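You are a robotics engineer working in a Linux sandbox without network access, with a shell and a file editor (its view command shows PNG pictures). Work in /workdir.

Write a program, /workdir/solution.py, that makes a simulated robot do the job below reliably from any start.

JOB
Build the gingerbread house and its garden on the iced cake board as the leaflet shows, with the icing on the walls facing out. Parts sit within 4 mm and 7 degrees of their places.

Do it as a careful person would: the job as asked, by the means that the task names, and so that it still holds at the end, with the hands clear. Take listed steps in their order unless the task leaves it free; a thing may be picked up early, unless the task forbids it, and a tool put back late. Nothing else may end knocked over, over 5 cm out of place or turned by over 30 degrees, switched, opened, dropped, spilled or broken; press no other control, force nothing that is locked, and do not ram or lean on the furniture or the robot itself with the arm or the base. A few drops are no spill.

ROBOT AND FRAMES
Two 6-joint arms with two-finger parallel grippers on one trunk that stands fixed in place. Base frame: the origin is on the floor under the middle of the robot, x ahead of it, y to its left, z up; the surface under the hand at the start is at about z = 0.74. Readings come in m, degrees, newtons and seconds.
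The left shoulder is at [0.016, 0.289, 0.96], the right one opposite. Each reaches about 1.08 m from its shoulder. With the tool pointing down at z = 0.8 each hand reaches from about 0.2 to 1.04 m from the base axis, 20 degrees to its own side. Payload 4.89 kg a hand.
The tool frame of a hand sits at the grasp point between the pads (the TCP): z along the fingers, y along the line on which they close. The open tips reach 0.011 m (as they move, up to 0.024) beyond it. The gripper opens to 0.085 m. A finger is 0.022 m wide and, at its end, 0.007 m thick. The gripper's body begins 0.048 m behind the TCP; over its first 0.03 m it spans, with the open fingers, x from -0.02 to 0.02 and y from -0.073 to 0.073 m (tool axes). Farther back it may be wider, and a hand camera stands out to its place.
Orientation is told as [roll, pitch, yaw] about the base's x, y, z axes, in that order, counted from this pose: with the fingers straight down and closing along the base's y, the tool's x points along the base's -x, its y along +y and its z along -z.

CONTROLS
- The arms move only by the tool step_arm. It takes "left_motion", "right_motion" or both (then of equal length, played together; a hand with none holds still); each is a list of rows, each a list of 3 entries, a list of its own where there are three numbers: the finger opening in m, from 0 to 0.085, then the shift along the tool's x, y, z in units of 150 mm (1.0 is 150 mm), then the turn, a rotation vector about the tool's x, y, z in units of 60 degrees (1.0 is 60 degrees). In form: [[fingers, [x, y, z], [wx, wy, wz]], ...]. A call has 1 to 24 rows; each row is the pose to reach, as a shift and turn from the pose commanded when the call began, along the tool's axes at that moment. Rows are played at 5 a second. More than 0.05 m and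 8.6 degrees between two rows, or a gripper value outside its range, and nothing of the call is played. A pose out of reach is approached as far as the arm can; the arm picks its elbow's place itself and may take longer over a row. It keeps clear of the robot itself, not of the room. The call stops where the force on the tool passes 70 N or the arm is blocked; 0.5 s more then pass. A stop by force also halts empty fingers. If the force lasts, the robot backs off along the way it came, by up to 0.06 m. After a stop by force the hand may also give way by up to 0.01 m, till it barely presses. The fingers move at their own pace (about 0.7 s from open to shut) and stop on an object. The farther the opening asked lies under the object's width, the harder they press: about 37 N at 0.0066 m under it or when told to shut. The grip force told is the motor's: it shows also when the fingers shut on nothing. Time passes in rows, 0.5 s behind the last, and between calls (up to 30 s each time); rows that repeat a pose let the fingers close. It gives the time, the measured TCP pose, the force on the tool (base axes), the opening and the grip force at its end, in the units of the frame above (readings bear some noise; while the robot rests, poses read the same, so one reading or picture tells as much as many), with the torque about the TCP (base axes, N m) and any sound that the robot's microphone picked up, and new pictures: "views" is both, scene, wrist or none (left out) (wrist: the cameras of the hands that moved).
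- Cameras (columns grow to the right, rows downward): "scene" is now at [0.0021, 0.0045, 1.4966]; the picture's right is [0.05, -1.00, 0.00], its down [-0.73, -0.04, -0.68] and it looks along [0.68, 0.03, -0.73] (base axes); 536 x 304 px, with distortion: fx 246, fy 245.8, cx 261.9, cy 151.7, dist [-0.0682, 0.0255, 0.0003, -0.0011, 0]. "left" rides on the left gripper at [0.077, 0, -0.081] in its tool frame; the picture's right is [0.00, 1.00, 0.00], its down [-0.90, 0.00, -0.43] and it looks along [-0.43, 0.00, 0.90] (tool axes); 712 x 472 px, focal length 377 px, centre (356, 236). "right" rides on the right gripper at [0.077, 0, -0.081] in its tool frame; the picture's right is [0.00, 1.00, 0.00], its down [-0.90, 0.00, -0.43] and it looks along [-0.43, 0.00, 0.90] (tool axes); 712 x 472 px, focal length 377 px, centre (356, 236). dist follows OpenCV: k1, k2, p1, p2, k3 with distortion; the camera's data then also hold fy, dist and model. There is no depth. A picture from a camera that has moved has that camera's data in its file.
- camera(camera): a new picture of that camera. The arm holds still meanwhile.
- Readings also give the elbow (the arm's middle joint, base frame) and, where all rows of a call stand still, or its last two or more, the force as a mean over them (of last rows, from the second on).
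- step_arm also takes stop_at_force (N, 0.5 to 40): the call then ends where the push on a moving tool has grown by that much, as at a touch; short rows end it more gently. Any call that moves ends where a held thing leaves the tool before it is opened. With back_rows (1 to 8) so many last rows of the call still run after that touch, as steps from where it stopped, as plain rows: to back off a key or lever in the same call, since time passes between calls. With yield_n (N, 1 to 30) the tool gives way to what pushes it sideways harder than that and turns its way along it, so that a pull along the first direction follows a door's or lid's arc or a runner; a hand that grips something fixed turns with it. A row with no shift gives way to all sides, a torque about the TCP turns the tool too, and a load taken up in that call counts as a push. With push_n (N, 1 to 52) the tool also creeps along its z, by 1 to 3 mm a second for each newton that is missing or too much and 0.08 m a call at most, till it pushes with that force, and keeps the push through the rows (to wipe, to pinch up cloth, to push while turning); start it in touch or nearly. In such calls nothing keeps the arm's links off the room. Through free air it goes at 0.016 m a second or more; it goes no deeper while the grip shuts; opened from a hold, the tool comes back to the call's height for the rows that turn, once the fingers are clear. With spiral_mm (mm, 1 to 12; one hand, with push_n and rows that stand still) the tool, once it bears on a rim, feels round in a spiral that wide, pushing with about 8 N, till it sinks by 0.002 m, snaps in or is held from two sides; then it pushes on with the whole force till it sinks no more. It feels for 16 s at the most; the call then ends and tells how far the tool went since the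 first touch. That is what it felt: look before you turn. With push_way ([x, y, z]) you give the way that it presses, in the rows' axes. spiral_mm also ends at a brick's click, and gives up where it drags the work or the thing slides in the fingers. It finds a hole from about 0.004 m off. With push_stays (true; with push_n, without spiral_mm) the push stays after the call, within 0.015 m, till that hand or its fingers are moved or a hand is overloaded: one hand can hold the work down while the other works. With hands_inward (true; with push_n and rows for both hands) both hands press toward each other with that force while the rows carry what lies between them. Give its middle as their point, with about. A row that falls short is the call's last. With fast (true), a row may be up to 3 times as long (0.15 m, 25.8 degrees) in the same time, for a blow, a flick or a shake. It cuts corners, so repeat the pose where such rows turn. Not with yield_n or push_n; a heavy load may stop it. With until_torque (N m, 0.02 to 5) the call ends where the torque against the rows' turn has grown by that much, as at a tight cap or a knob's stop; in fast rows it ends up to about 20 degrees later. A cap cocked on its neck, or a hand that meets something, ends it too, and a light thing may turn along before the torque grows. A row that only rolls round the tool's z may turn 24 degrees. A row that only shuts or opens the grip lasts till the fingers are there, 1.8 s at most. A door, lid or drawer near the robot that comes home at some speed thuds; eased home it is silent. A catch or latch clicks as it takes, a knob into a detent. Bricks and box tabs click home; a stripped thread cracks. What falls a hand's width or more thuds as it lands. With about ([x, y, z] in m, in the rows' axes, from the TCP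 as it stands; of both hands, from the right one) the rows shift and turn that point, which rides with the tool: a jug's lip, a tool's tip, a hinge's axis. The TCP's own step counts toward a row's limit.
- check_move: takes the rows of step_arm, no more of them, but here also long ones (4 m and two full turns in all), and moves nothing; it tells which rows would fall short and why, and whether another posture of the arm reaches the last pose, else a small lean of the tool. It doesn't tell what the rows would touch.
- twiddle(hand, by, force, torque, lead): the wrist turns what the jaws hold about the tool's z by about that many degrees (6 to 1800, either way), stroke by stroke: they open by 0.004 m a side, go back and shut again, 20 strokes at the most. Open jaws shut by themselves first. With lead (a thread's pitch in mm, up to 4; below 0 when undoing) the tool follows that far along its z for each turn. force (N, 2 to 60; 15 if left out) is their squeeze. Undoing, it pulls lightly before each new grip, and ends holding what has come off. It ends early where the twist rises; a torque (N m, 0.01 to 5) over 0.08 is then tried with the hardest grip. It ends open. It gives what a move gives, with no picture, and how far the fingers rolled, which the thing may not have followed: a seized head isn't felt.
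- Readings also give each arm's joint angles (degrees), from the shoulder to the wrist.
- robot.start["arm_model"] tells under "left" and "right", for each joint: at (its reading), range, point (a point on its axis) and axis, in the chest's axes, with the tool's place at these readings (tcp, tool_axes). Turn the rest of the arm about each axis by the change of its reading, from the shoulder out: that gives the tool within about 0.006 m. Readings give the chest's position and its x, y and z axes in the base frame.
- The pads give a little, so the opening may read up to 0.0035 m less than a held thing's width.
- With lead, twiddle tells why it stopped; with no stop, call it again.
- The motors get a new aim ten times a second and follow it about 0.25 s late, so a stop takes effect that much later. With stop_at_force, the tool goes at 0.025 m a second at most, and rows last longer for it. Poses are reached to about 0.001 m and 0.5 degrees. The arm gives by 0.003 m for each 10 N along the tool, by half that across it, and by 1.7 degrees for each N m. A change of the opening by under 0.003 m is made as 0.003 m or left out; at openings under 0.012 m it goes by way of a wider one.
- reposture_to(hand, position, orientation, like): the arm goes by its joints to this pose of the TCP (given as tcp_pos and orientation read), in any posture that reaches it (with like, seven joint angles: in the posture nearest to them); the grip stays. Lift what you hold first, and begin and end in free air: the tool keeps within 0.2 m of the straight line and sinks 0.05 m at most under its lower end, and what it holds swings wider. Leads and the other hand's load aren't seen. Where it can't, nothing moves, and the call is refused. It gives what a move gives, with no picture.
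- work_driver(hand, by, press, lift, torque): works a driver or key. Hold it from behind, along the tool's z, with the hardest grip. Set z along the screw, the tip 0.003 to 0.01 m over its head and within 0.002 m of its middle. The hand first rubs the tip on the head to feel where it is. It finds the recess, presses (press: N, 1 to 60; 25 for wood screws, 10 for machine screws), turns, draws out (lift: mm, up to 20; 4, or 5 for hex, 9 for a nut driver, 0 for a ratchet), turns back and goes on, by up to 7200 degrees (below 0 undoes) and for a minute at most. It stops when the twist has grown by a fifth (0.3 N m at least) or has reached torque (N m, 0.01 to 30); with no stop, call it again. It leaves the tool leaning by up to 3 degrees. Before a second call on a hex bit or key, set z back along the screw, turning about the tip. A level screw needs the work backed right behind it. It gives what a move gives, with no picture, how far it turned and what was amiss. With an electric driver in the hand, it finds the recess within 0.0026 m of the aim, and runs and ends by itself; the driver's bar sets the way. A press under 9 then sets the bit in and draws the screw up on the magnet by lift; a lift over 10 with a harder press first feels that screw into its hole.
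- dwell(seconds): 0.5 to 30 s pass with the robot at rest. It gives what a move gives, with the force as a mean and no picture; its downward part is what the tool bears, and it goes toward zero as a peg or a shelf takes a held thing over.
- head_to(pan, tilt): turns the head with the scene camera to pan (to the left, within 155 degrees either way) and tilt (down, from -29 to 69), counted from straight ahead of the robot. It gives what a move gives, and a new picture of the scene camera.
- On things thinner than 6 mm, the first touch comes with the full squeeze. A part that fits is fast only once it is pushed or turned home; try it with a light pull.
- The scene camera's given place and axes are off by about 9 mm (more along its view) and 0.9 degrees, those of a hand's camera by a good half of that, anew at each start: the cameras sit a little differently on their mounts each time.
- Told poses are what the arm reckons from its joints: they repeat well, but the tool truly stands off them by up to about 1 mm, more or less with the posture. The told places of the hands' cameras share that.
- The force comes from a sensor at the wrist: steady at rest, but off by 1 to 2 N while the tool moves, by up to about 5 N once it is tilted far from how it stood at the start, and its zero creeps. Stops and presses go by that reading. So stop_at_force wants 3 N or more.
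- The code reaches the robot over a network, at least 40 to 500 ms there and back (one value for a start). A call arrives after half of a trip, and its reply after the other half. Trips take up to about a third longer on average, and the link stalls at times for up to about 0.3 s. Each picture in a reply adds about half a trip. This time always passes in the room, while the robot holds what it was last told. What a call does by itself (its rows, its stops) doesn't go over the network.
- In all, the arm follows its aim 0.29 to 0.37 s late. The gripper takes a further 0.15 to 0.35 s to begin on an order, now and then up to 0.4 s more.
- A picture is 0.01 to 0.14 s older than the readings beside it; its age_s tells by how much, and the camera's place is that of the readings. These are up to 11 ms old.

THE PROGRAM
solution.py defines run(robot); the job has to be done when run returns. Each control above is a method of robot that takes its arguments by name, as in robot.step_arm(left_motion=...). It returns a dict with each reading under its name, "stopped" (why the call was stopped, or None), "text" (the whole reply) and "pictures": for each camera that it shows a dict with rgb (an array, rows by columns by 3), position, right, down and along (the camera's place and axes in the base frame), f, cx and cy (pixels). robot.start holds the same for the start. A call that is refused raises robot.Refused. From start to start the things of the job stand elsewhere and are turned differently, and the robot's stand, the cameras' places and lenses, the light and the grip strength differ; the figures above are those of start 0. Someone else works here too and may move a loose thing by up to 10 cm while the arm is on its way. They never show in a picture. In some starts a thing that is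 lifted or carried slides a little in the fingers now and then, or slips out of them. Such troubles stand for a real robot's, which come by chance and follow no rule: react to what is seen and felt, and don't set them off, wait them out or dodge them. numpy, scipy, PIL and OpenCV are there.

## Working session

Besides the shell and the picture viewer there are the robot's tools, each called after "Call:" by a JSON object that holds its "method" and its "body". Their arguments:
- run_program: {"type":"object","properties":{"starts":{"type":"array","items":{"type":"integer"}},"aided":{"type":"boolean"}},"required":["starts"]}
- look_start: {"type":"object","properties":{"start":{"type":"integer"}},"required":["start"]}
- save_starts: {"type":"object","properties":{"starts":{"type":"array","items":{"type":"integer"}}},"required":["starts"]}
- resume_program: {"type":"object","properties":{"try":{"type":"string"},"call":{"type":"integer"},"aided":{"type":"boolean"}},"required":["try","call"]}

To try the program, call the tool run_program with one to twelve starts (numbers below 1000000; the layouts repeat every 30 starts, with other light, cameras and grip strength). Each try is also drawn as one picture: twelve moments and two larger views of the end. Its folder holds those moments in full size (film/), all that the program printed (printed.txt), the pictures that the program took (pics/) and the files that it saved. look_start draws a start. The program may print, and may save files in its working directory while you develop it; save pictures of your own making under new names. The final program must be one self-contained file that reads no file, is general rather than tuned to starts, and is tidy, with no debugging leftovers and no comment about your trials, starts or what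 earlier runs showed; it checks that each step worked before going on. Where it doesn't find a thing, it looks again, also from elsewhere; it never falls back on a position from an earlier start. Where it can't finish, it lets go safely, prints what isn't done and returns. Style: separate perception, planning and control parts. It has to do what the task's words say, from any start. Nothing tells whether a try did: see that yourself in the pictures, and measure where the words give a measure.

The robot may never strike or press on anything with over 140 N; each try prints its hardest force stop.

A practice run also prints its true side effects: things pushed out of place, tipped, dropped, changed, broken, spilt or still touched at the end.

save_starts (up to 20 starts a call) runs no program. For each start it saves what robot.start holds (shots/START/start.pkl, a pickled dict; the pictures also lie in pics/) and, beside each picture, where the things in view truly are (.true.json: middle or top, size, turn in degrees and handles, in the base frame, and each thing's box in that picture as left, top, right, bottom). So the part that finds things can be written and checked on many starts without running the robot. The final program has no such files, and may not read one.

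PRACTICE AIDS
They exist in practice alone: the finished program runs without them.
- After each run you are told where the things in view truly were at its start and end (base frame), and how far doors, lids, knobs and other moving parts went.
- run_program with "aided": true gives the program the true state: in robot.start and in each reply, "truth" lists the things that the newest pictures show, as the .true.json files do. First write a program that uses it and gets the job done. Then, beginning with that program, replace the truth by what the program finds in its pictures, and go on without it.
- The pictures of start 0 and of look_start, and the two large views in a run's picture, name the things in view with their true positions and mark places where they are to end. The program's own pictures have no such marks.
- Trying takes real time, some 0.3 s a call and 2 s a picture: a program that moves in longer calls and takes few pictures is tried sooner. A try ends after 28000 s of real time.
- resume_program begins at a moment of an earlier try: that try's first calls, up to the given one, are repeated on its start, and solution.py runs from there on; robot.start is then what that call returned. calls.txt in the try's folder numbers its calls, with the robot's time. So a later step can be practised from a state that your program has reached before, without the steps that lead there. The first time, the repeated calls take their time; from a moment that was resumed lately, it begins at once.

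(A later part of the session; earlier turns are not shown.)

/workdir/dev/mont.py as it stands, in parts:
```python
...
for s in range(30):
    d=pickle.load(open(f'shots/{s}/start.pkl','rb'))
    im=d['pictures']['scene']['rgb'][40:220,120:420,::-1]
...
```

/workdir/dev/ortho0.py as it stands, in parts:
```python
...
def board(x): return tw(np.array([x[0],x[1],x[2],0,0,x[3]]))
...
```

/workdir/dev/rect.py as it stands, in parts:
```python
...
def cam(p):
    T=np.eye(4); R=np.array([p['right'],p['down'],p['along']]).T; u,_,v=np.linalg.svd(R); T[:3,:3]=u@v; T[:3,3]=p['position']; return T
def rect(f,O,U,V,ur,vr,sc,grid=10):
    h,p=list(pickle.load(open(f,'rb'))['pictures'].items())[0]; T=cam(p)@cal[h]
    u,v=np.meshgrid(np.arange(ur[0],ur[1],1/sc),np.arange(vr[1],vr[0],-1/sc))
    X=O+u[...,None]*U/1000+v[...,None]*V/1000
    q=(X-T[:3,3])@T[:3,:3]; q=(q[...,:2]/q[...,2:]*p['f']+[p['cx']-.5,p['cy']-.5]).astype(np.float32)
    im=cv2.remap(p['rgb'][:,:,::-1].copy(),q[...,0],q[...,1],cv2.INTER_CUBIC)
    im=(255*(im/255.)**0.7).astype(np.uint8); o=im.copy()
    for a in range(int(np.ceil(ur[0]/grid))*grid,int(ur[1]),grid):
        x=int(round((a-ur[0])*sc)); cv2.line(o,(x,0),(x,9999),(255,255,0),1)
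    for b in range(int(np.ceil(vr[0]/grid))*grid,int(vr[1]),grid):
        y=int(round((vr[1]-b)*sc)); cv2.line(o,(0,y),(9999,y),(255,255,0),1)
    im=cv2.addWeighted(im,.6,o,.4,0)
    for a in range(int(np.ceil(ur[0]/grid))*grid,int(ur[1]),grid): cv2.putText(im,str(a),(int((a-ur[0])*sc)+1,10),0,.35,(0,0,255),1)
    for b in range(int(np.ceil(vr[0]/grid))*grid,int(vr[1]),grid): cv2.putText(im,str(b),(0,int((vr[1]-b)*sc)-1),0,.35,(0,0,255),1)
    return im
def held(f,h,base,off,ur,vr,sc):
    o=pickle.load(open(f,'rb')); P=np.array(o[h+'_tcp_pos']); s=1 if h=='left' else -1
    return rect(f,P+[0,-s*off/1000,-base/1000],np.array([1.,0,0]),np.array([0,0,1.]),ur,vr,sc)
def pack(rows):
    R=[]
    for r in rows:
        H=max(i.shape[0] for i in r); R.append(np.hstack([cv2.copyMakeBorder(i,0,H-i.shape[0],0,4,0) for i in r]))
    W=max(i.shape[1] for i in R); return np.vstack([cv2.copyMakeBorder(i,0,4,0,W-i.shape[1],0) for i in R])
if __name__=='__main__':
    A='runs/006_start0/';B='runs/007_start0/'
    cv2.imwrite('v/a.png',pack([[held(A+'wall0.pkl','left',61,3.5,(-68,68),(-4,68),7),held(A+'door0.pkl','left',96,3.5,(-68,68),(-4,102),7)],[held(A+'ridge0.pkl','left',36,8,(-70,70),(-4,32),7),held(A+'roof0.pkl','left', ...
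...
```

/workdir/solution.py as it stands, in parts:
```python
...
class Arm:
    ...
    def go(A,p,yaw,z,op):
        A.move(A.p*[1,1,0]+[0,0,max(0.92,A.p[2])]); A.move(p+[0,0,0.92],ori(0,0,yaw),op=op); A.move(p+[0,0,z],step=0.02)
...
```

View /workdir/v/a.png

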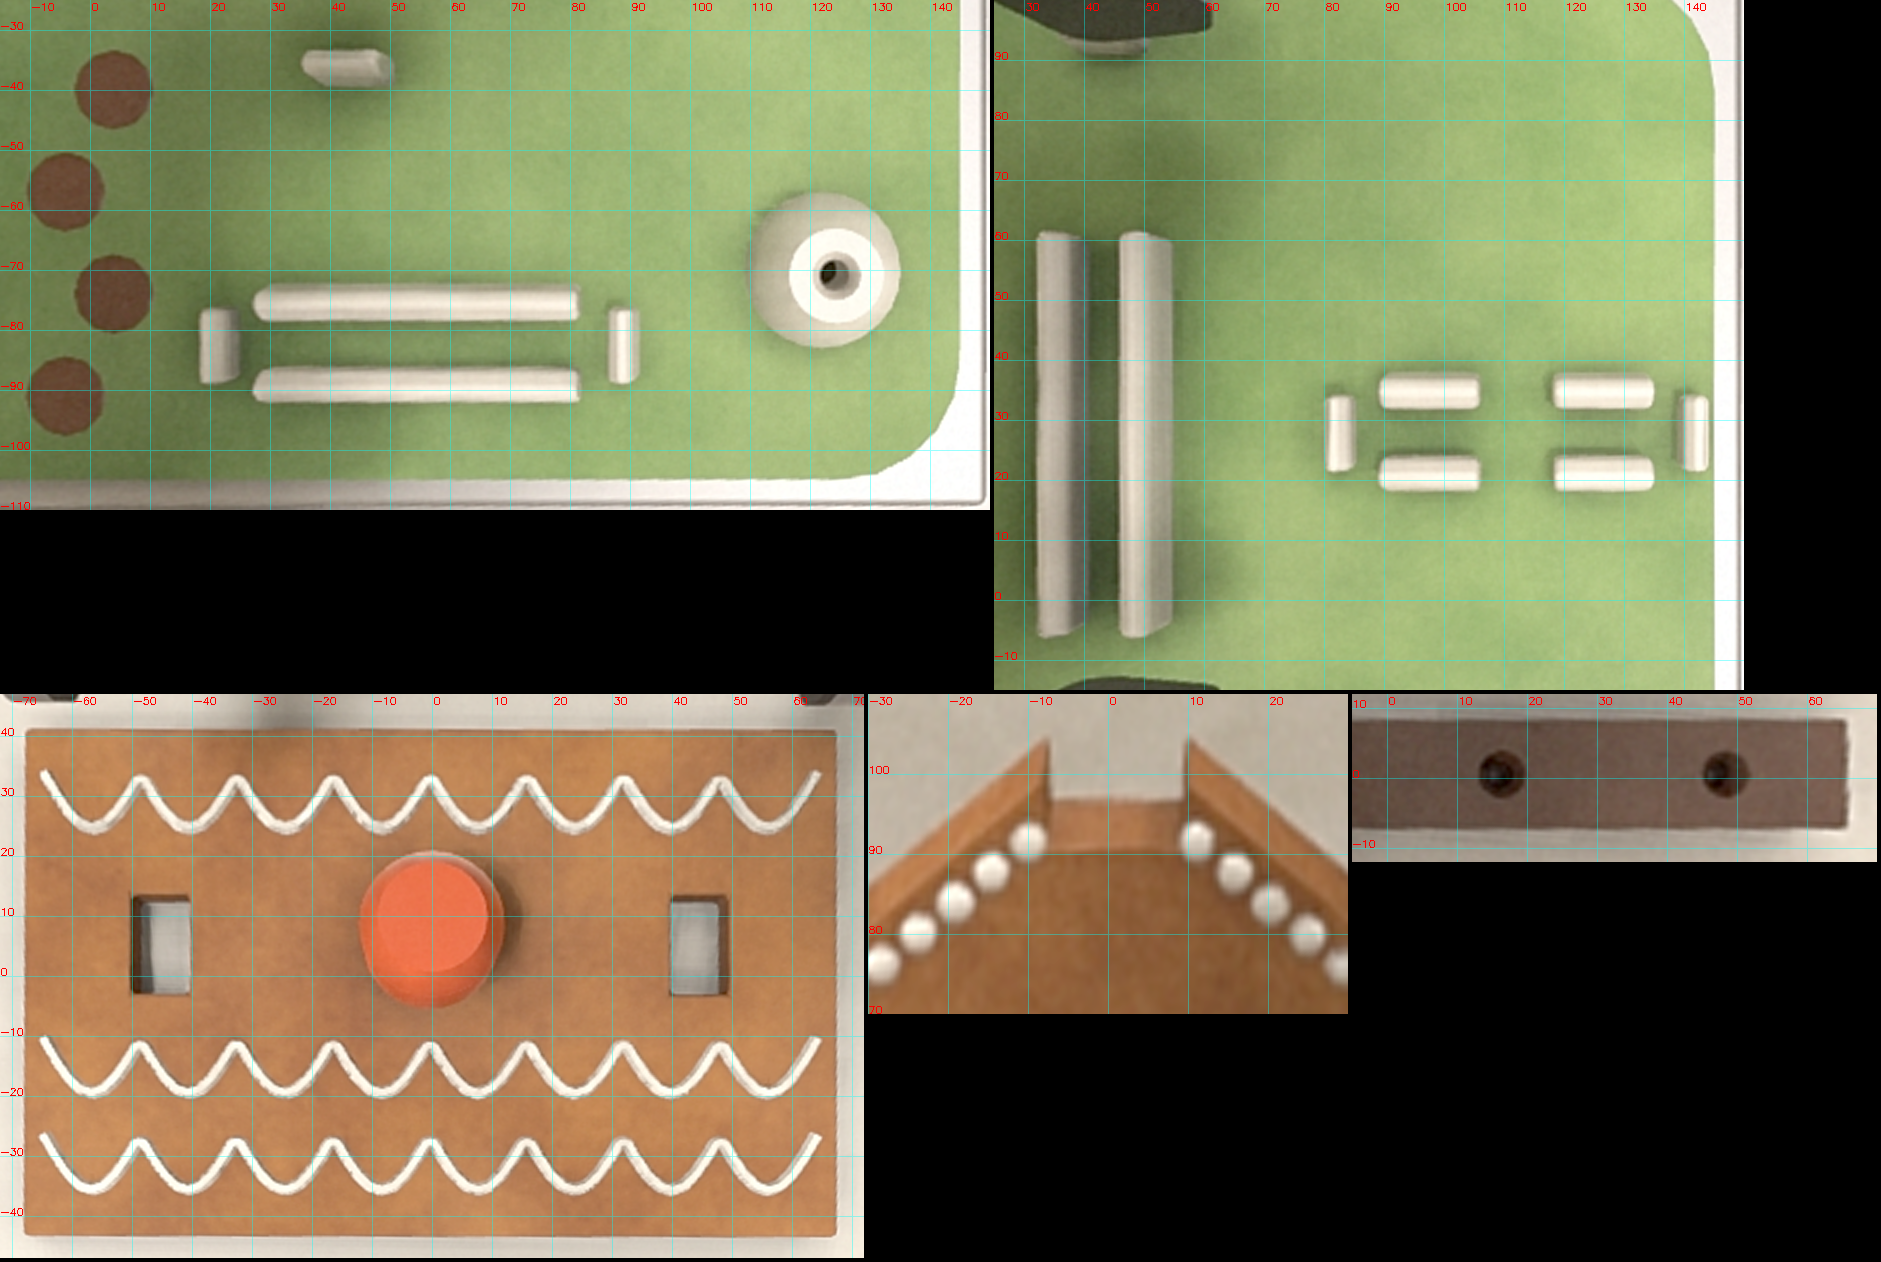

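```bash
cd /workdir && cat > dev/r3.py <<'E'
import sys; sys.path.insert(0,'dev')
from rect import *
A='runs/006_start0/'
ims=[held(A+f'grip{k}.pkl','left',0,12,(-10,90),(-30,150),3.4) for k in range(4)]+[held(A+'grip4.pkl','left',0,20,(-110,50),(-30,150),3.4)]
cv2.imwrite('v/a.png',pack([ims]))
ims=[]
for s in range(30):
    d=pickle.load(open(f'shots/{s}/start.pkl','rb'))
    im=cv2.resize(d['pictures']['left' if s%2 else 'right']['rgb'][::-1,::-1,::-1],None,fx=.45,fy=.45,interpolation=cv2.INTER_AREA)
    cv2.putText(im,str(s),(5,20),0,0.6,(0,0,255),2); ims.append(im)
cv2.imwrite('v/b.png',np.vstack([np.hstack(ims[i:i+6]) for i in range(0,30,6)]))
E
python3 dev/r3.py
```

```text
(no output)
```

View /workdir/v/a.png

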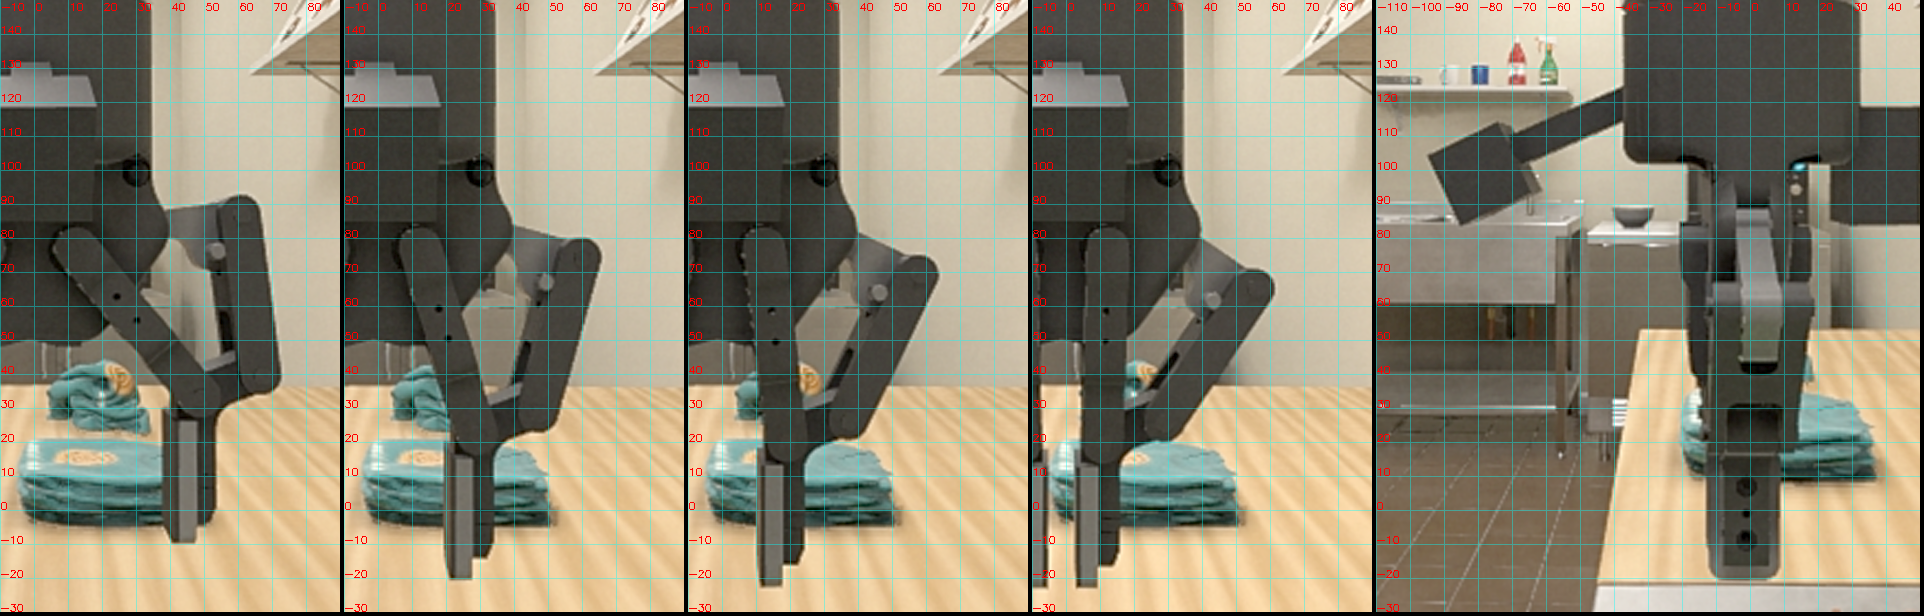

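View /workdir/v/b.png

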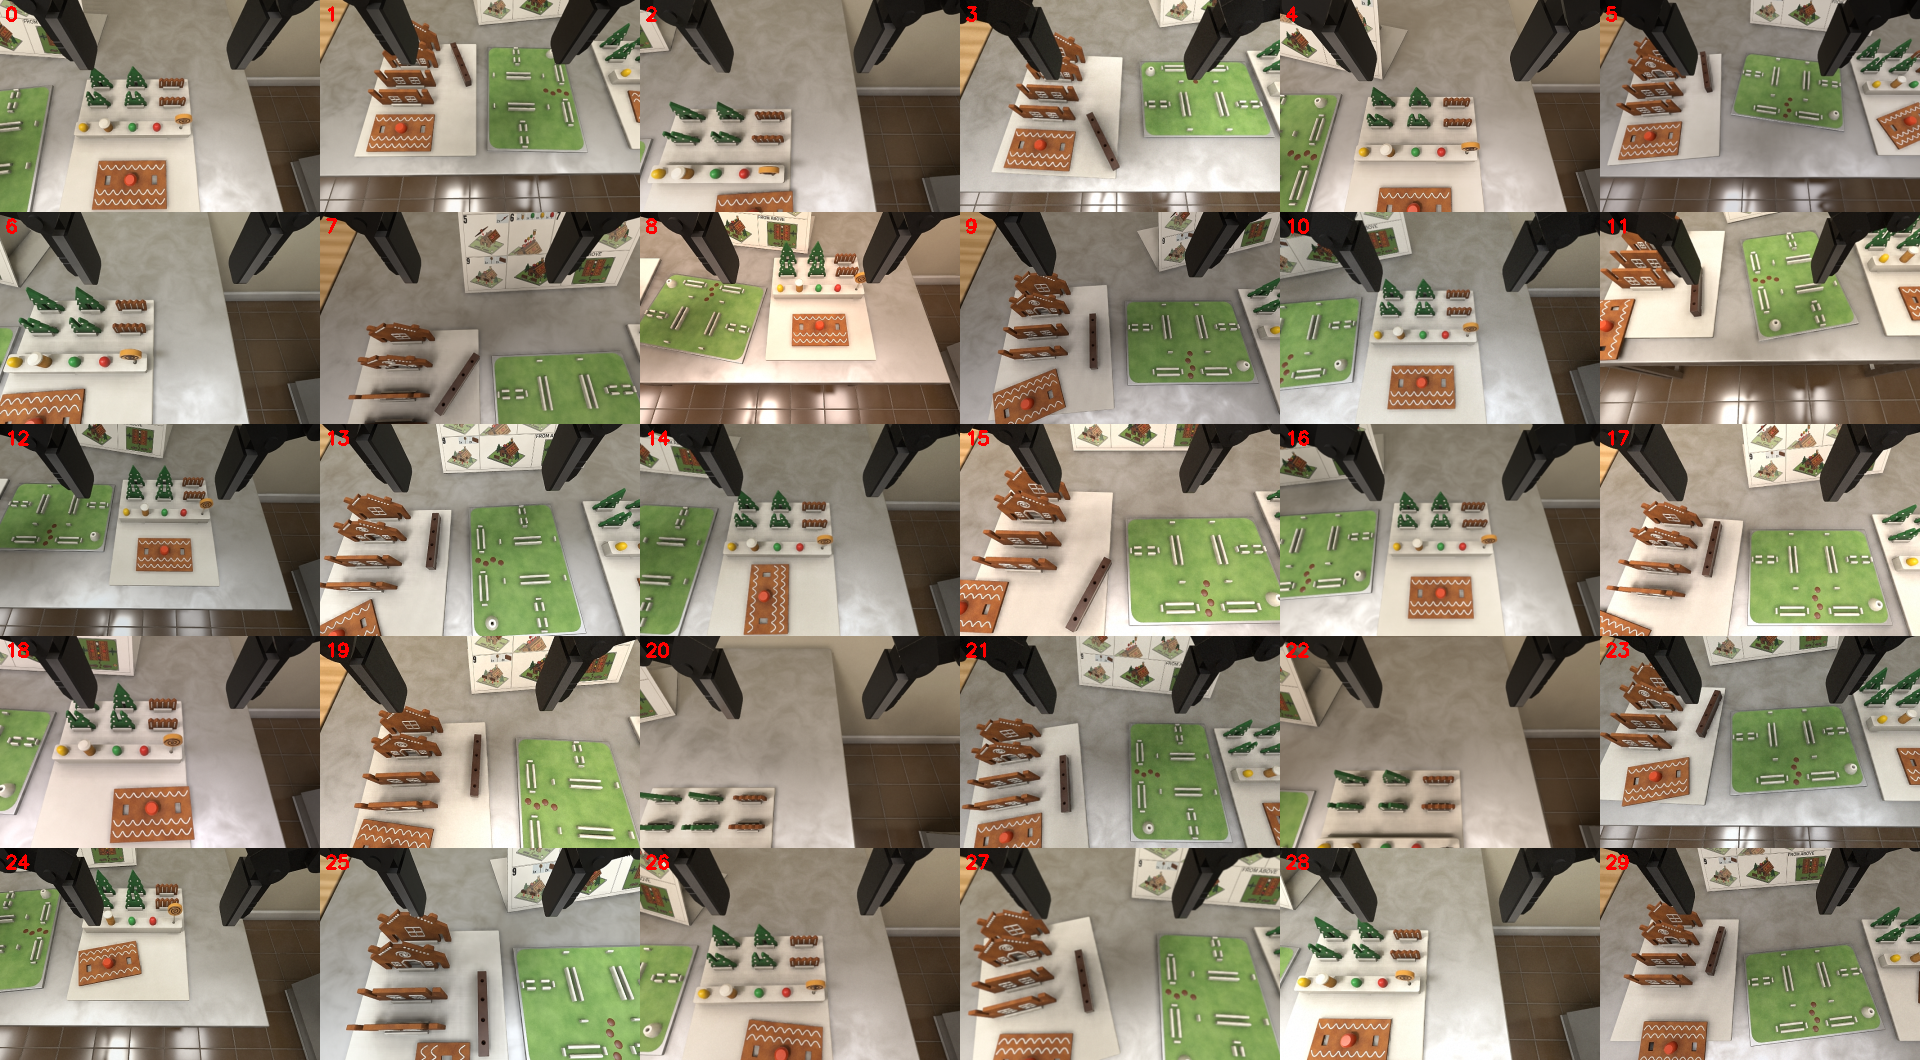

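```bash
cd /workdir && cat > src/10_geometry.py <<'E'
"""Builds the gingerbread house and its garden with two arms.

The kit is known as a set of solid models. The hand cameras are calibrated on the cake
board, and each part is found by fitting its outline to the pictures. One hand carries a
part to just over its place while the other looks on; the part is lined up by what both
cameras see, lowered under a force guard, and checked before and after it is let go.

Sections: geometry, the kit, perception, planning, control, the job.
Poses are 4 x 4 matrices in metres; the kit's own measures are written in millimetres.
"""
import itertools
from dataclasses import dataclass, field

import cv2
import numpy as np
from scipy import ndimage
from scipy.spatial import ConvexHull, cKDTree
from scipy.spatial.transform import Rotation

MM = 0.001
X, Y, Z = np.eye(3)


# ======================================================================================
# Geometry
# ======================================================================================

def pose(position=(0, 0, 0), rotation=None):
    result = np.eye(4)
    result[:3, 3] = position
    if rotation is not None:
        result[:3, :3] = rotation
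    return result


def shift(x=0.0, y=0.0, z=0.0):
    """A translation given in millimetres."""
    return pose(np.array([x, y, z]) * MM)


def spin(vector):
    return Rotation.from_rotvec(vector).as_matrix()


def turn(axis, degrees):
    return pose(rotation=spin(np.radians(degrees) * axis))


def inverse(frame):
    rotation = frame[:3, :3].T
    return pose(-rotation @ frame[:3, 3], rotation)


def apply(frame, points):
    return points @ frame[:3, :3].T + frame[:3, 3]


def unit(vector):
    return vector / (np.linalg.norm(vector, axis=-1, keepdims=True) + 1e-12)


def turn_vector(rotation):
    return Rotation.from_matrix(rotation).as_rotvec()


def swing(a, b):
    """The shortest rotation that takes direction a to direction b."""
    axis = np.cross(a, b)
    angle = np.arctan2(np.linalg.norm(axis), a @ b)
    if np.linalg.norm(axis) < 1e-9:
        axis = np.cross(a, X if abs(a[0]) < 0.9 else Y)
    return spin(unit(axis) * angle)


def gap(a, b):
    """Distance (m) and angle (degrees) between two poses."""
    cosine = np.clip((np.trace(a[:3, :3].T @ b[:3, :3]) - 1) / 2, -1, 1)
    return np.linalg.norm(a[:3, 3] - b[:3, 3]), np.degrees(np.arccos(cosine))


def wrap(degrees):
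    return (degrees + 180) % 360 - 180


def bearing(degrees):
    return np.array([np.cos(np.radians(degrees)), np.sin(np.radians(degrees)), 0.0])


def crossings(points, a, b):
    """For the even-odd rule: does a ray to the right of each point cross each edge a-b?"""
    u, v = points[:, :1], points[:, 1:]
    slope = (b[:, 0] - a[:, 0]) / (b[:, 1] - a[:, 1] + 1e-12)
    return ((a[:, 1] > v) != (b[:, 1] > v)) & (u < a[:, 0] + (v - a[:, 1]) * slope)


class Solid:
    """A polyhedron of one colour. A face is a list of loops, anticlockwise from outside."""

    def __init__(self, vertices, faces, colour):
        self.vertices = np.asarray(vertices, float) * MM
        self.colour = colour
        edges = [(a, b, number) for number, loops in enumerate(faces) for loop in loops
                 for a, b in zip(loop, loop[1:] + loop[:1])]
        self.tail, self.head, self.face = np.array(edges).T
        owner = {(a, b): number for a, b, number in edges}
        self.neighbour = np.array([owner[b, a] for a, b, _ in edges])
        self.first = np.searchsorted(self.face, np.arange(len(faces)))
        areas = np.cross(self.vertices[self.tail], self.vertices[self.head])
        self.normal = unit(np.add.reduceat(areas, self.first))
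        self.anchor = self.vertices[self.tail[self.first]]

    def edge_samples(self, spacing):
        """Rows of point, direction, the normals on both sides and a weight."""
        rows = []
        for edge in np.flatnonzero(self.tail < self.head):
            a, b = self.vertices[self.tail[edge]], self.vertices[self.head[edge]]
            length = np.linalg.norm(b - a)
            count = max(1, round(length / spacing))
            rest = [*(b - a) / length, *self.normal[self.face[edge]],
                    *self.normal[self.neighbour[edge]], length / count / spacing]
            rows += [[*(a + (b - a) * (k + 0.5) / count), *rest] for k in range(count)]
        return np.array(rows)

    def face_samples(self, spacing):
        """Rows of point and normal, spread over the surface."""
        rows = []
        for number, normal in enumerate(self.normal):
            axes, own = swing(Z, normal), self.face == number
            a, b = self.vertices[self.tail[own]] @ axes, self.vertices[self.head[own]] @ axes
            ticks = [np.linspace(low, high, 2 * max(1, round((high - low) / spacing)) + 1)[1::2]
                     for low, high in zip(a.min(0), a.max(0))]
            grid = np.stack(np.meshgrid(*ticks), -1).reshape(-1, 3)
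            grid = grid[crossings(grid[:, :2], a, b).sum(1) % 2 == 1] @ axes.T
            rows.append(np.hstack([grid, np.tile(normal, (len(grid), 1))]))
        return np.vstack(rows)


def loft(layers, colour, frame=np.eye(4)):
    """A solid through layers (height, loops) whose loops match point for point."""
    vertices = np.array([(x, y, z) for z, loops in layers for loop in loops for x, y in loop])
    ends = np.cumsum([0] + [len(loop) for loop in layers[0][1]])
    rings, size = [list(range(a, b)) for a, b in zip(ends, ends[1:])], int(ends[-1])
    top = size * (len(layers) - 1)
    faces = [[ring[::-1] for ring in rings], [[i + top for i in ring] for ring in rings]]
    faces += [[[a + k, b + k, b + k + size, a + k + size]] for k in range(0, top, size)
              for ring in rings for a, b in zip(ring, ring[1:] + ring[:1])]
    return Solid(apply(frame, vertices * MM) / MM, faces, colour)


def prism(loops, low, high, colour, frame=np.eye(4)):
    return loft([(low, loops), (high, loops)], colour, frame)


def circle(radius, sides=20):
    return [radius * bearing(360 * k / sides)[:2] for k in range(sides)]


def rectangle(x0, x1, y0, y1):
    return [(x0, y0), (x1, y0), (x1, y1), (x0, y1)]


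def lathe(profile, colour, frame=np.eye(4), sides=20):
    return loft([(z, [circle(radius, sides)]) for radius, z in profile], colour, frame)


def block(low, high, colour):
    return prism([rectangle(low[0], high[0], low[1], high[1])], low[2], high[2], colour)


class Shape:
    """Solids that move together, with samples of their edges and surfaces."""

    def __init__(self, solids):
        self.solids = solids
        edges = [solid.edge_samples(2.5 * MM) for solid in solids]
        self.edges = np.vstack(edges)
        self.edge_colour = np.repeat([s.colour for s in solids], [len(e) for e in edges])
        faces = [solid.face_samples(3 * MM) for solid in solids]
        self.faces = np.vstack(faces)
        self.face_colour = np.repeat([s.colour for s in solids], [len(f) for f in faces])
        vertices = np.vstack([solid.vertices for solid in solids])
        self.corners = vertices[ConvexHull(vertices).vertices]
        self.middle = self.faces[:, :3].mean(0)
        points = np.vstack([self.corners, self.edges[:, :3], self.faces[:, :3]])
        self.cloud = points[np.unique(np.round(points / (3 * MM)), axis=0, return_index=True)[1]]


E
cat > src/20_kit.py <<'E'
# ======================================================================================
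# The kit, and the places that the leaflet gives its parts
# ======================================================================================

(WHITE, LAWN, GINGER, CHOCOLATE, FIR, GREEN, RED, YELLOW, AMBER, STICK, BLACK) = range(11)

HOUSE_Y = 28        # the middle of the house on the board; the garden gate is toward -y
HALF_SPAN = 45      # from there to each wall
ROOF_SLOPE = 40
ROOF_APEX = 106
TRAY_HEIGHT = 10 * MM
STAND_HEIGHT = 32.5 * MM
BOARD_HEIGHT = 8 * MM
UPRIGHT = turn(X, 90)


def mirrored(half):
    return half + [(-x, z) for x, z in reversed(half) if x > 0]


def biscuit(half_outline, colour):
    """A standing biscuit: x along it, y through it, z up from its foot."""
    return Shape([prism([mirrored(half_outline)], -3.5, 3.5, colour, UPRIGHT)])


def on_slope(along, out):
    """The point of a gable that lies so far down its slope from the apex, and so far out."""
    cosine, sine, _ = bearing(ROOF_SLOPE)
    return along * cosine + out * sine, ROOF_APEX - along * sine + out * cosine


def gable_shape(doorway):
    slot = [(39.2, 0), (40.7, 2.5), (40.7, 31.5), (49.3, 31.5), (49.3, 2.5), (50.8, 0)]
    tab = [on_slope(*p) for p in ((57, 0), (57, 9), (55, 12), (45, 12), (43, 9), (43, 0))]
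    notch = [(9.6, 98), (8.8, 96), (8.8, 90.5)]
    return biscuit(doorway + slot + [(62, 0), (62, 54)] + tab + notch, GINGER)


def board_shape():
    """The cake board; z is counted from its lawn."""
    def rail(x, y, angle, length, width, height):
        half = [(width / 2, 0), (width / 2, height - 2.5), (width / 2 - 1.6, height)]
        frame = shift(x, y) @ turn(Z, angle) @ UPRIGHT
        return prism([mirrored(half)], -length / 2, length / 2, WHITE, frame)

    corners = [(125, 85), (-125, 85), (-125, -85), (125, -85)]
    lawn = [np.array(c) + 20 * bearing(90 * k + a)[:2]
            for k, c in enumerate(corners) for a in np.linspace(0, 90, 5)]
    solids = [prism([lawn], -0.2, 0, LAWN),
              lathe([(13, 0), (11.3, 9), (7, 16)], WHITE, shift(122, -70))]
    solids += [lathe([(6.5, 0), (6.3, 0.6)], CHOCOLATE, shift(4 * (-1) ** k, -40 - 17 * k), 14)
               for k in range(4)]
    for side, way in itertools.product((-1, 1), repeat=2):
        solids += [rail(side * HALF_SPAN + way * 6.8, HOUSE_Y, 0, 64, 5.2, 8),
                   rail(side * HALF_SPAN, HOUSE_Y + way * 65, 90, 12, 4.2, 7),
                   rail(side * 55, -82 + way * 6.7, 90, 52, 5.2, 7),
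                   rail(side * 55 + way * 33.2, -82, 0, 12, 4.2, 7),
                   rail(side * 112 + way * 29.2, HOUSE_Y, 0, 12, 4.2, 7),
                   rail(side * 98, HOUSE_Y + way * 6.7, 90, 16, 5.2, 7),
                   rail(side * 126, HOUSE_Y + way * 6.7, 90, 16, 5.2, 7)]
    return Shape(solids)


E
cat > dev/kit_tmp.py <<'E'
TREE_SIDE = [(26, 0), (26, 9), (17.5, 26), (21.5, 26), (13, 44), (16.3, 44)]
SH = dict(
 wall=biscuit([(62, 0), (62, 62), (50.8, 62), (49.3, 59.5), (49.3, 30.5), (40.7, 30.5), (40.7, 59.5), (39.2, 62)], GINGER),
 door=gable_shape([(7, 39), (13, 30), (13, 0)]), window=gable_shape([]),
 ridge=Shape([prism([mirrored([(40.6, 0), (40.6, 4.5), (49.4, 4.5), (49.4, 0), (66, 0), (66, 26)])], -8, 8, CHOCOLATE, UPRIGHT)]),
 roof=Shape([prism([rectangle(-68, 68, -48.6, 36.4), rectangle(40.2, 49.8, -8.3, 8.3)[::-1], rectangle(-49.8, -40.2, -8.3, 8.3)[::-1]], 0, 6, GINGER),
             lathe([(11, 6), (10.8, 17), (8, 22)], RED)]),
 low=biscuit(TREE_SIDE + [(8.7, 60), (5.8, 60), (4.3, 57.5), (4.3, 29.5)], FIR),
 tall=biscuit([(4.3, 30.5), (4.3, 2.5), (5.8, 0)] + TREE_SIDE + [(0.5, 78)], FIR),
 fence=biscuit([(30, 0), (30, 29), (24, 36), (18, 29), (12, 36), (6, 29), (0, 36)], GINGER),
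 chim=Shape([lathe([(9, 0), (9, 30)], AMBER), lathe([(10.5, 30), (10.5, 33), (7.5, 36)], WHITE), lathe([(0.6, -10), (1.8, -7), (1.8, 0)], STICK, sides=12)]),
 lolli=Shape([lathe([(16, -4), (16, 4)], AMBER, shift(z=66) @ UPRIGHT, 28), lathe([(0.8, 0), (2, 3), (2, 50)], STICK, sides=12)]))
for n,c in (('red',RED),('green',GREEN),('yellow',YELLOW)):
    SH[n]=Shape([lathe([(8.5, 0), (8.3, 10), (7, 14), (4.5, 17), (1.5, 18)], c), lathe([(0.6, -10), (1.8, -7), (1.8, 0)], STICK, sides=12)])
E
cat > src/30_vision.py <<'E'
# ======================================================================================
# Perception
# ======================================================================================

# Ranges of redness (R-G)/(R+G), yellowness (G-B)/(G+B) and brightness for each colour.
COLOUR_RANGES = {
    WHITE: ((-0.06, 0.07), (-0.10, 0.13), (0.28, 9)),
    LAWN: ((-0.24, -0.035), (0.17, 0.62), (0.16, 9)),
    GINGER: ((0.16, 0.46), (0.16, 0.70), (0.10, 9)),
    CHOCOLATE: ((0.07, 0.36), (-0.05, 0.17), (0.07, 0.85)),
    FIR: ((-0.80, -0.17), (0.08, 0.55), (0.07, 9)),
    GREEN: ((-0.90, -0.24), (0.10, 0.65), (0.10, 9)),
    RED: ((0.38, 0.95), (-0.15, 0.30), (0.18, 9)),
    YELLOW: ((0.02, 0.27), (0.46, 1.10), (0.25, 9)),
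    AMBER: ((0.10, 0.31), (0.21, 0.65), (0.20, 9)),
    STICK: ((-0.06, 0.11), (-0.05, 0.24), (0.25, 9)),
    BLACK: ((-0.12, 0.07), (-0.15, 0.15), (-1, 0.30)),
}
COLOUR_SOFTNESS = (0.04, 0.05, 0.05)


@dataclass(eq=False)
class Body:
    shape: Shape
    pose: np.ndarray

    def cloud(self):
        return apply(self.pose, self.shape.cloud)

    def middle(self):
        return apply(self.pose, self.shape.middle)


def camera_pose(picture):
    u, _, v = np.linalg.svd(np.array([picture["right"], picture["down"], picture["along"]]).T)
    return pose(picture["position"], u @ v)


def neutral_colour(picture):
    """How the grey table looks to a camera."""
    pixels = np.asarray(picture["rgb"], float)[::4, ::4].reshape(-1, 3)
    grey = (np.ptp(pixels, axis=1) < 0.25 * pixels.max(1)) & (pixels.max(1) < 250)
    grey &= pixels.mean(1) > 0.55 * np.percentile(pixels.mean(1), 85)
    return np.median(pixels[grey], axis=0) if grey.sum() > 200 else np.full(3, 170.0)


class View:
    """A picture with the pose of its camera and the hands that may hide things in it."""

    def __init__(self, picture, correction, neutral, hands=()):
        self.pose = camera_pose(picture) @ correction
        self.focal = picture["f"]
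        self.centre = np.array([picture["cx"], picture["cy"]]) - 0.5
        self.hands = list(hands)
        rgb = (np.asarray(picture["rgb"]) / neutral).astype(np.float32)
        self.rgb = cv2.GaussianBlur(rgb, (0, 0), 0.7)
        self.size = np.array(rgb.shape[1::-1])
        self.masks = {}

    def mask(self, colour):
        """How much each pixel is of this colour, from 0 to 1."""
        if colour not in self.masks:
            r, g, b = cv2.split(self.rgb)
            features = (r - g) / (r + g + 0.08), (g - b) / (g + b + 0.08), np.maximum(r, g)
            result = 1
            for value, (low, high), soft in zip(features, COLOUR_RANGES[colour], COLOUR_SOFTNESS):
                result = result * np.clip(np.minimum(value - low, high - value) / soft + 0.5, 0, 1)
            self.masks[colour] = result
        return self.masks[colour]

    def project(self, points):
        local = apply(inverse(self.pose), points)
        return local[..., :2] / np.maximum(local[..., 2:], MM) * self.focal + self.centre

    def shows(self, pixels, margin=0):
        return np.all((pixels >= margin) & (pixels <= self.size - 1 - margin), axis=-1)

    def rays(self, pixels):
        local = np.column_stack([(pixels - self.centre) / self.focal, np.ones(len(pixels))])
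        return local @ self.pose[:3, :3].T

    def cast(self, bodies, pixels):
        """Which of the bodies (its index, else -1) and which colour each pixel should show."""
        depth = np.full(len(pixels), np.inf)
        owner, colour = np.full(len(pixels), -1), np.full(len(pixels), WHITE)
        rays, (u, v) = self.rays(pixels), np.ascontiguousarray(pixels.T)
        for index, body in enumerate([*bodies, *self.hands]):
            to_camera = inverse(self.pose) @ body.pose
            eye = inverse(to_camera)[:3, 3]
            for solid in body.shape.solids:
                local = apply(to_camera, solid.vertices)
                flat = local[:, :2] / np.maximum(local[:, 2:], MM) * self.focal + self.centre
                (u0, v0), (u1, v1) = flat.min(0), flat.max(0)
                near = np.flatnonzero((u > u0) & (u < u1) & (v > v0) & (v < v1))
                if not len(near):
                    continue
                crossed = crossings(pixels[near], flat[solid.tail], flat[solid.head])
                hit = np.logical_xor.reduceat(crossed, solid.first, axis=1)
                height = np.sum((solid.anchor - eye) * solid.normal, axis=1)
                reach = height / np.minimum(rays[near] @ body.pose[:3, :3] @ solid.normal.T, -1e-9)
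                reach = np.where(hit & (height < 0), reach, np.inf).min(1)
                closer = reach < np.minimum(depth[near], 3)
                near = near[closer]
                depth[near], owner[near], colour[near] = reach[closer], index, solid.colour
        return owner, colour


def sample(image, pixels):
    """Bilinear values of an image at a two-dimensional array of pixel positions."""
    return cv2.remap(image, pixels.astype(np.float32), None, cv2.INTER_LINEAR,
                     borderMode=cv2.BORDER_REPLICATE)


class Outline:
    """The points at which a body should stand out from what lies behind it in a view."""

    def __init__(self, view, body, scene):
        self.view, self.body = view, body
        edges = body.shape.edges
        to_eye = apply(inverse(body.pose), view.pose[:3, 3]) - edges[:, :3]
        left, right = (np.sum(to_eye * edges[:, k:k + 3], axis=1) > 0 for k in (6, 9))
        pixels = view.project(apply(body.pose, edges[:, :3]))
        keep = (left != right) & view.shows(pixels, 4)
        edges, pixels, colour = edges[keep], pixels[keep], body.shape.edge_colour[keep]
        forward = edges[:, 3:6] * np.where(left[keep], MM, -MM)[:, None]
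        along = view.project(apply(body.pose, edges[:, :3] + forward)) - pixels
        outward = unit(along)[:, ::-1] * (-1, 1)
        probes = pixels + np.array([-2.5, -0.3, 0.3, 2.5])[:, None, None] * outward
        owner, seen = (a.reshape(4, -1) for a in view.cast(scene, probes.reshape(-1, 2)))
        keep = ((owner[1] == scene.index(body)) & np.all(seen[:2] == colour, axis=0)
                & np.all((seen[2:] != colour) & (seen[2:] != BLACK), axis=0))
        self.points, self.outward, self.colour = edges[keep, :3], outward[keep], colour[keep]
        self.behind = seen[3, keep]
        self.weight = np.minimum(1, edges[keep, 12] * np.linalg.norm(along[keep], axis=1) * 0.7)
        self.found = np.zeros(len(self.points), bool)
        self.target = pixels[keep]

    def pixels(self):
        return self.view.project(apply(self.body.pose, self.points))

    def match(self, reach):
        """Looks for the colour step within so many pixels across each point."""
        if not len(self.points):
            return
        steps = np.arange(-reach - 4, reach + 4.25, 0.5)
        pixels = self.pixels()
        line = pixels[:, None] + steps[:, None] * self.outward[:, None]
        sideways = self.outward[:, None, ::-1] * (1, -1)
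        rgb = sum(sample(self.view.rgb, line + k * sideways) for k in (-1, 0, 1)) / 3
        own = np.zeros(line.shape[:2], np.float32)
        for colour in np.unique(self.colour):
            own[self.colour == colour] = sample(self.view.mask(colour), line[self.colour == colour])
        own = ndimage.uniform_filter1d(own, 7, axis=1)
        dark = ndimage.uniform_filter1d(sample(self.view.mask(BLACK), line), 7, axis=1)
        slope = np.linalg.norm(rgb[:, 8:-6] - rgb[:, 6:-8], axis=2)
        before, here, after = slope[:, :-2], slope[:, 1:-1], slope[:, 2:]
        contrast = own[:, 3:-13] - own[:, 13:-3]
        valid = (here >= before) & (here > after) & (contrast > 0.3) & (dark[:, 13:-3] < 0.6)
        offsets = steps[8:-8]
        merit = valid * contrast * here / (here + 0.08) * np.exp(-0.5 * (offsets / reach) ** 2)
        best = np.arange(len(merit)), merit.argmax(1)
        bend = np.minimum(before[best] - 2 * here[best] + after[best], -1e-6)
        offset = offsets[best[1]] + np.clip(0.25 * (before[best] - after[best]) / bend, -0.5, 0.5)
        self.found = merit[best] > 0.05
        self.target = pixels + offset[:, None] * self.outward

    def errors(self):
        return np.sum((self.target - self.pixels()) * self.outward, axis=1)

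    def gradients(self):
        """The points in the base frame, and the pixels that each moves outward per metre."""
        points = apply(self.body.pose, self.points)
        local = apply(inverse(self.view.pose), points)
        inward = -np.sum(self.outward * local[:, :2], axis=1) / local[:, 2]
        gradient = np.column_stack([self.outward, inward]) * self.view.focal / local[:, 2:]
        return points, gradient @ self.view.pose[:3, :3].T


class Freedom:
    """Six unknowns of a fit. They move each group (frame, members) along that frame's axes."""

    def __init__(self, millimetres, degrees, *groups):
        self.spread = np.r_[np.ones(3) * millimetres * MM, np.radians(np.ones(3) * degrees)]
        self.groups = [(frame.copy(), members) for frame, members in groups]
        self.value = np.zeros(6)

    def columns(self, outline, points, gradient):
        result = np.zeros((len(points), 6))
        for frame, members in self.groups:
            sign = (outline.body in members) - (outline.view in members)
            if sign:
                moment = np.cross(points - frame[:3, 3], gradient)
                result += sign * np.hstack([gradient @ frame[:3, :3], moment @ frame[:3, :3]])
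        return result * self.spread

    def advance(self, step):
        self.value += step
        motion = step * self.spread
        for frame, members in self.groups:
            change = frame @ pose(motion[:3], spin(motion[3:])) @ inverse(frame)
            for member in members:
                member.pose = change @ member.pose


def own_freedom(thing, millimetres, degrees):
    return Freedom(millimetres, degrees, (thing.pose, [thing]))


def level_freedom(point, members, millimetres, degrees):
    """A freedom along the base's axes, turning about a point."""
    return Freedom(millimetres, degrees, (pose(point), members))


def fit(views, bodies, scene, freedoms, reaches=(10, 5, 3, 2)):
    """Moves bodies and cameras within their freedoms till the outlines lie on the pictures."""
    for reach in reaches:
        outlines = [Outline(view, body, scene) for view in views for body in bodies]
        for outline in outlines:
            outline.match(reach)
        for scale in (0.6 * reach, 0.35 * reach, 0.25 * reach):
            normal = np.eye(6 * len(freedoms))
            pull = -np.concatenate([freedom.value for freedom in freedoms])
            for outline in outlines:
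                if outline.found.any():
                    errors, (points, gradient) = outline.errors(), outline.gradients()
                    weight = outline.found * outline.weight / (1 + (errors / scale) ** 2) ** 2
                    rows = np.hstack([f.columns(outline, points, gradient) for f in freedoms])
                    weighted = rows.T * weight / max(1.0, 0.3 * reach) ** 2
                    normal += weighted @ rows
                    pull += weighted @ errors
            for freedom, step in zip(freedoms, np.linalg.solve(normal, pull).reshape(-1, 6)):
                freedom.advance(step)


def agreement(views, body, scene):
    """The share of a body's expected outline that the pictures bear out."""
    good, total = 0.0, 3.0
    for view in views:
        outline = Outline(view, body, scene)
        outline.match(3)
        good += outline.weight @ (outline.found & (np.abs(outline.errors()) < 1.5))
        total += outline.weight.sum()
    return good / total


E
cat > dev/lib.py <<'E'
import glob,pickle,time
for f in sorted(glob.glob('/workdir/src/*.py')): exec(compile(open(f).read(),f,'exec'))
np.set_printoptions(precision=2,suppress=True,linewidth=160)
def draw(view,bodies,scene,sc=2,crop=None,reach=3):
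    im=cv2.resize(np.clip(view.rgb[:,:,::-1]*170,0,255).astype(np.uint8),None,fx=sc,fy=sc,interpolation=cv2.INTER_CUBIC)
    for b in bodies:
        o=Outline(view,b,scene); o.match(reach); e=o.errors()
        for p,f,r in zip(o.pixels(),o.found,e):
            c=(255,0,255) if not f else (255,255,0) if abs(r)<0.7 else (0,255,255) if r>0 else (255,0,0)
            cv2.circle(im,tuple(np.round(((p+.5)*sc-.5)*16).astype(int)),20,c,-1,cv2.LINE_AA,4)
    if crop is not None:
        c,w,h=crop; c=np.clip(view.project(c),[w/2,h/2],view.size-[w/2,h/2]); x,y=((c-[w/2,h/2])*sc).astype(int); im=im[y:y+int(h*sc),x:x+int(w*sc)]
    return im
def pack(ims,cols):
    H=max(i.shape[0] for i in ims);W=max(i.shape[1] for i in ims)
    ims=[cv2.copyMakeBorder(i,0,H-i.shape[0],0,W-i.shape[1],0) for i in ims]
    while len(ims)%cols: ims.append(np.zeros_like(ims[0]))
    return np.vstack([np.hstack(ims[i:i+cols]) for i in range(0,len(ims),cols)])
def six(T): return np.r_[T[:3,3]*1000,np.degrees(turn_vector(T[:3,:3]))]
E
cat > dev/t1.py <<'E'
exec(open('dev/lib.py').read()); exec(open('dev/kit_tmp.py').read())
st=pickle.load(open('shots/0/start.pkl','rb')); N={h:neutral_colour(st['pictures'][h]) for h in ('left','right')}; print(N)
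def load(f,C=None):
    h,p=list(pickle.load(open(f,'rb'))['pictures'].items())[0]; v=View(p,np.eye(4) if C is None else C[h],N[h]); v.h=h; v.told=camera_pose(p); return v
t=time.time(); board=Body(board_shape(),pose([.66,.03,.748])@turn(Z,-172)); print('shape',time.time()-t,len(board.shape.edges))
V=[load(f'runs/005_start0/b{h}{k}.pkl') for h,n in (('L',15),('R',9)) for k in range(n)]
M={h:Body(None,np.eye(4)) for h in N}
fr=[own_freedom(board,(20,20,3),(0.1,0.1,5))]+[Freedom(5,0.6,(np.eye(4),[M[h]]),*[(v.pose,[v]) for v in V if v.h==h]) for h in N]
t=time.time(); fit(V,[board],[board],fr,(24,12,6)); 
fv=[own_freedom(v,0.5,0.06) for v in V]
fit(V,[board],[board],fr+fv,(4,2,2)); print(time.time()-t)
print(six(board.pose),[six(M[h].pose) for h in M])
print(np.array([np.r_[f.value*[.5,.5,.5,.06,.06,.06],agreement([v],board,[board])] for f,v in zip(fv,V)])[::2])
pickle.dump({'left':M['left'].pose,'right':M['right'].pose,'board':board.pose,'views':[v.pose for v in V]},open('dev/cal1.pkl','wb'))
cv2.imwrite('v/a.png',pack([draw(V[k],[board],[board],2.6)[:900,:] for k in (9,)]+[draw(V[1],[board],[board],2.6)[150:850,:]],1))
E
python3 dev/t1.py
```

```text
{'left': array([199., 185., 169.]), 'right': array([167., 159., 147.])}
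shape 0.08933019638061523 3456
2.8901124000549316
[ 658.23   26.38  748.      0.05   -0.01 -173.49] [array([ 0.97,  5.62, -8.6 ,  0.1 , -0.13,  0.18]), array([ 2.8 , -0.75,  7.74, -0.25, -0.54,  0.5 ])]
[[ 0.02 -0.25 -0.04  0.04 -0.01 -0.    0.85]
 [ 0.05 -0.25 -0.01  0.03  0.    0.01  0.79]
 [ 0.25  0.64 -0.07 -0.03  0.04 -0.01  0.85]
 [-0.43  0.13 -0.13 -0.03 -0.02 -0.03  0.86]
 [-0.46  0.37 -0.11 -0.04 -0.   -0.    0.86]
 [ 0.16 -0.21  0.18  0.02 -0.    0.04  0.61]
 [ 0.1   0.02  0.32 -0.01 -0.06 -0.01  0.66]
 [-0.07 -0.21  0.05  0.01  0.   -0.02  0.8 ]
 [-0.01 -0.04  0.02 -0.01  0.01  0.01  0.79]
 [-0.24  0.17  0.35 -0.03 -0.03  0.03  0.88]
 [-0.61 -0.14  0.34 -0.05 -0.04 -0.    0.85]
 [ 0.4  -0.48 -0.29  0.05 -0.   -0.02  0.86]]
```

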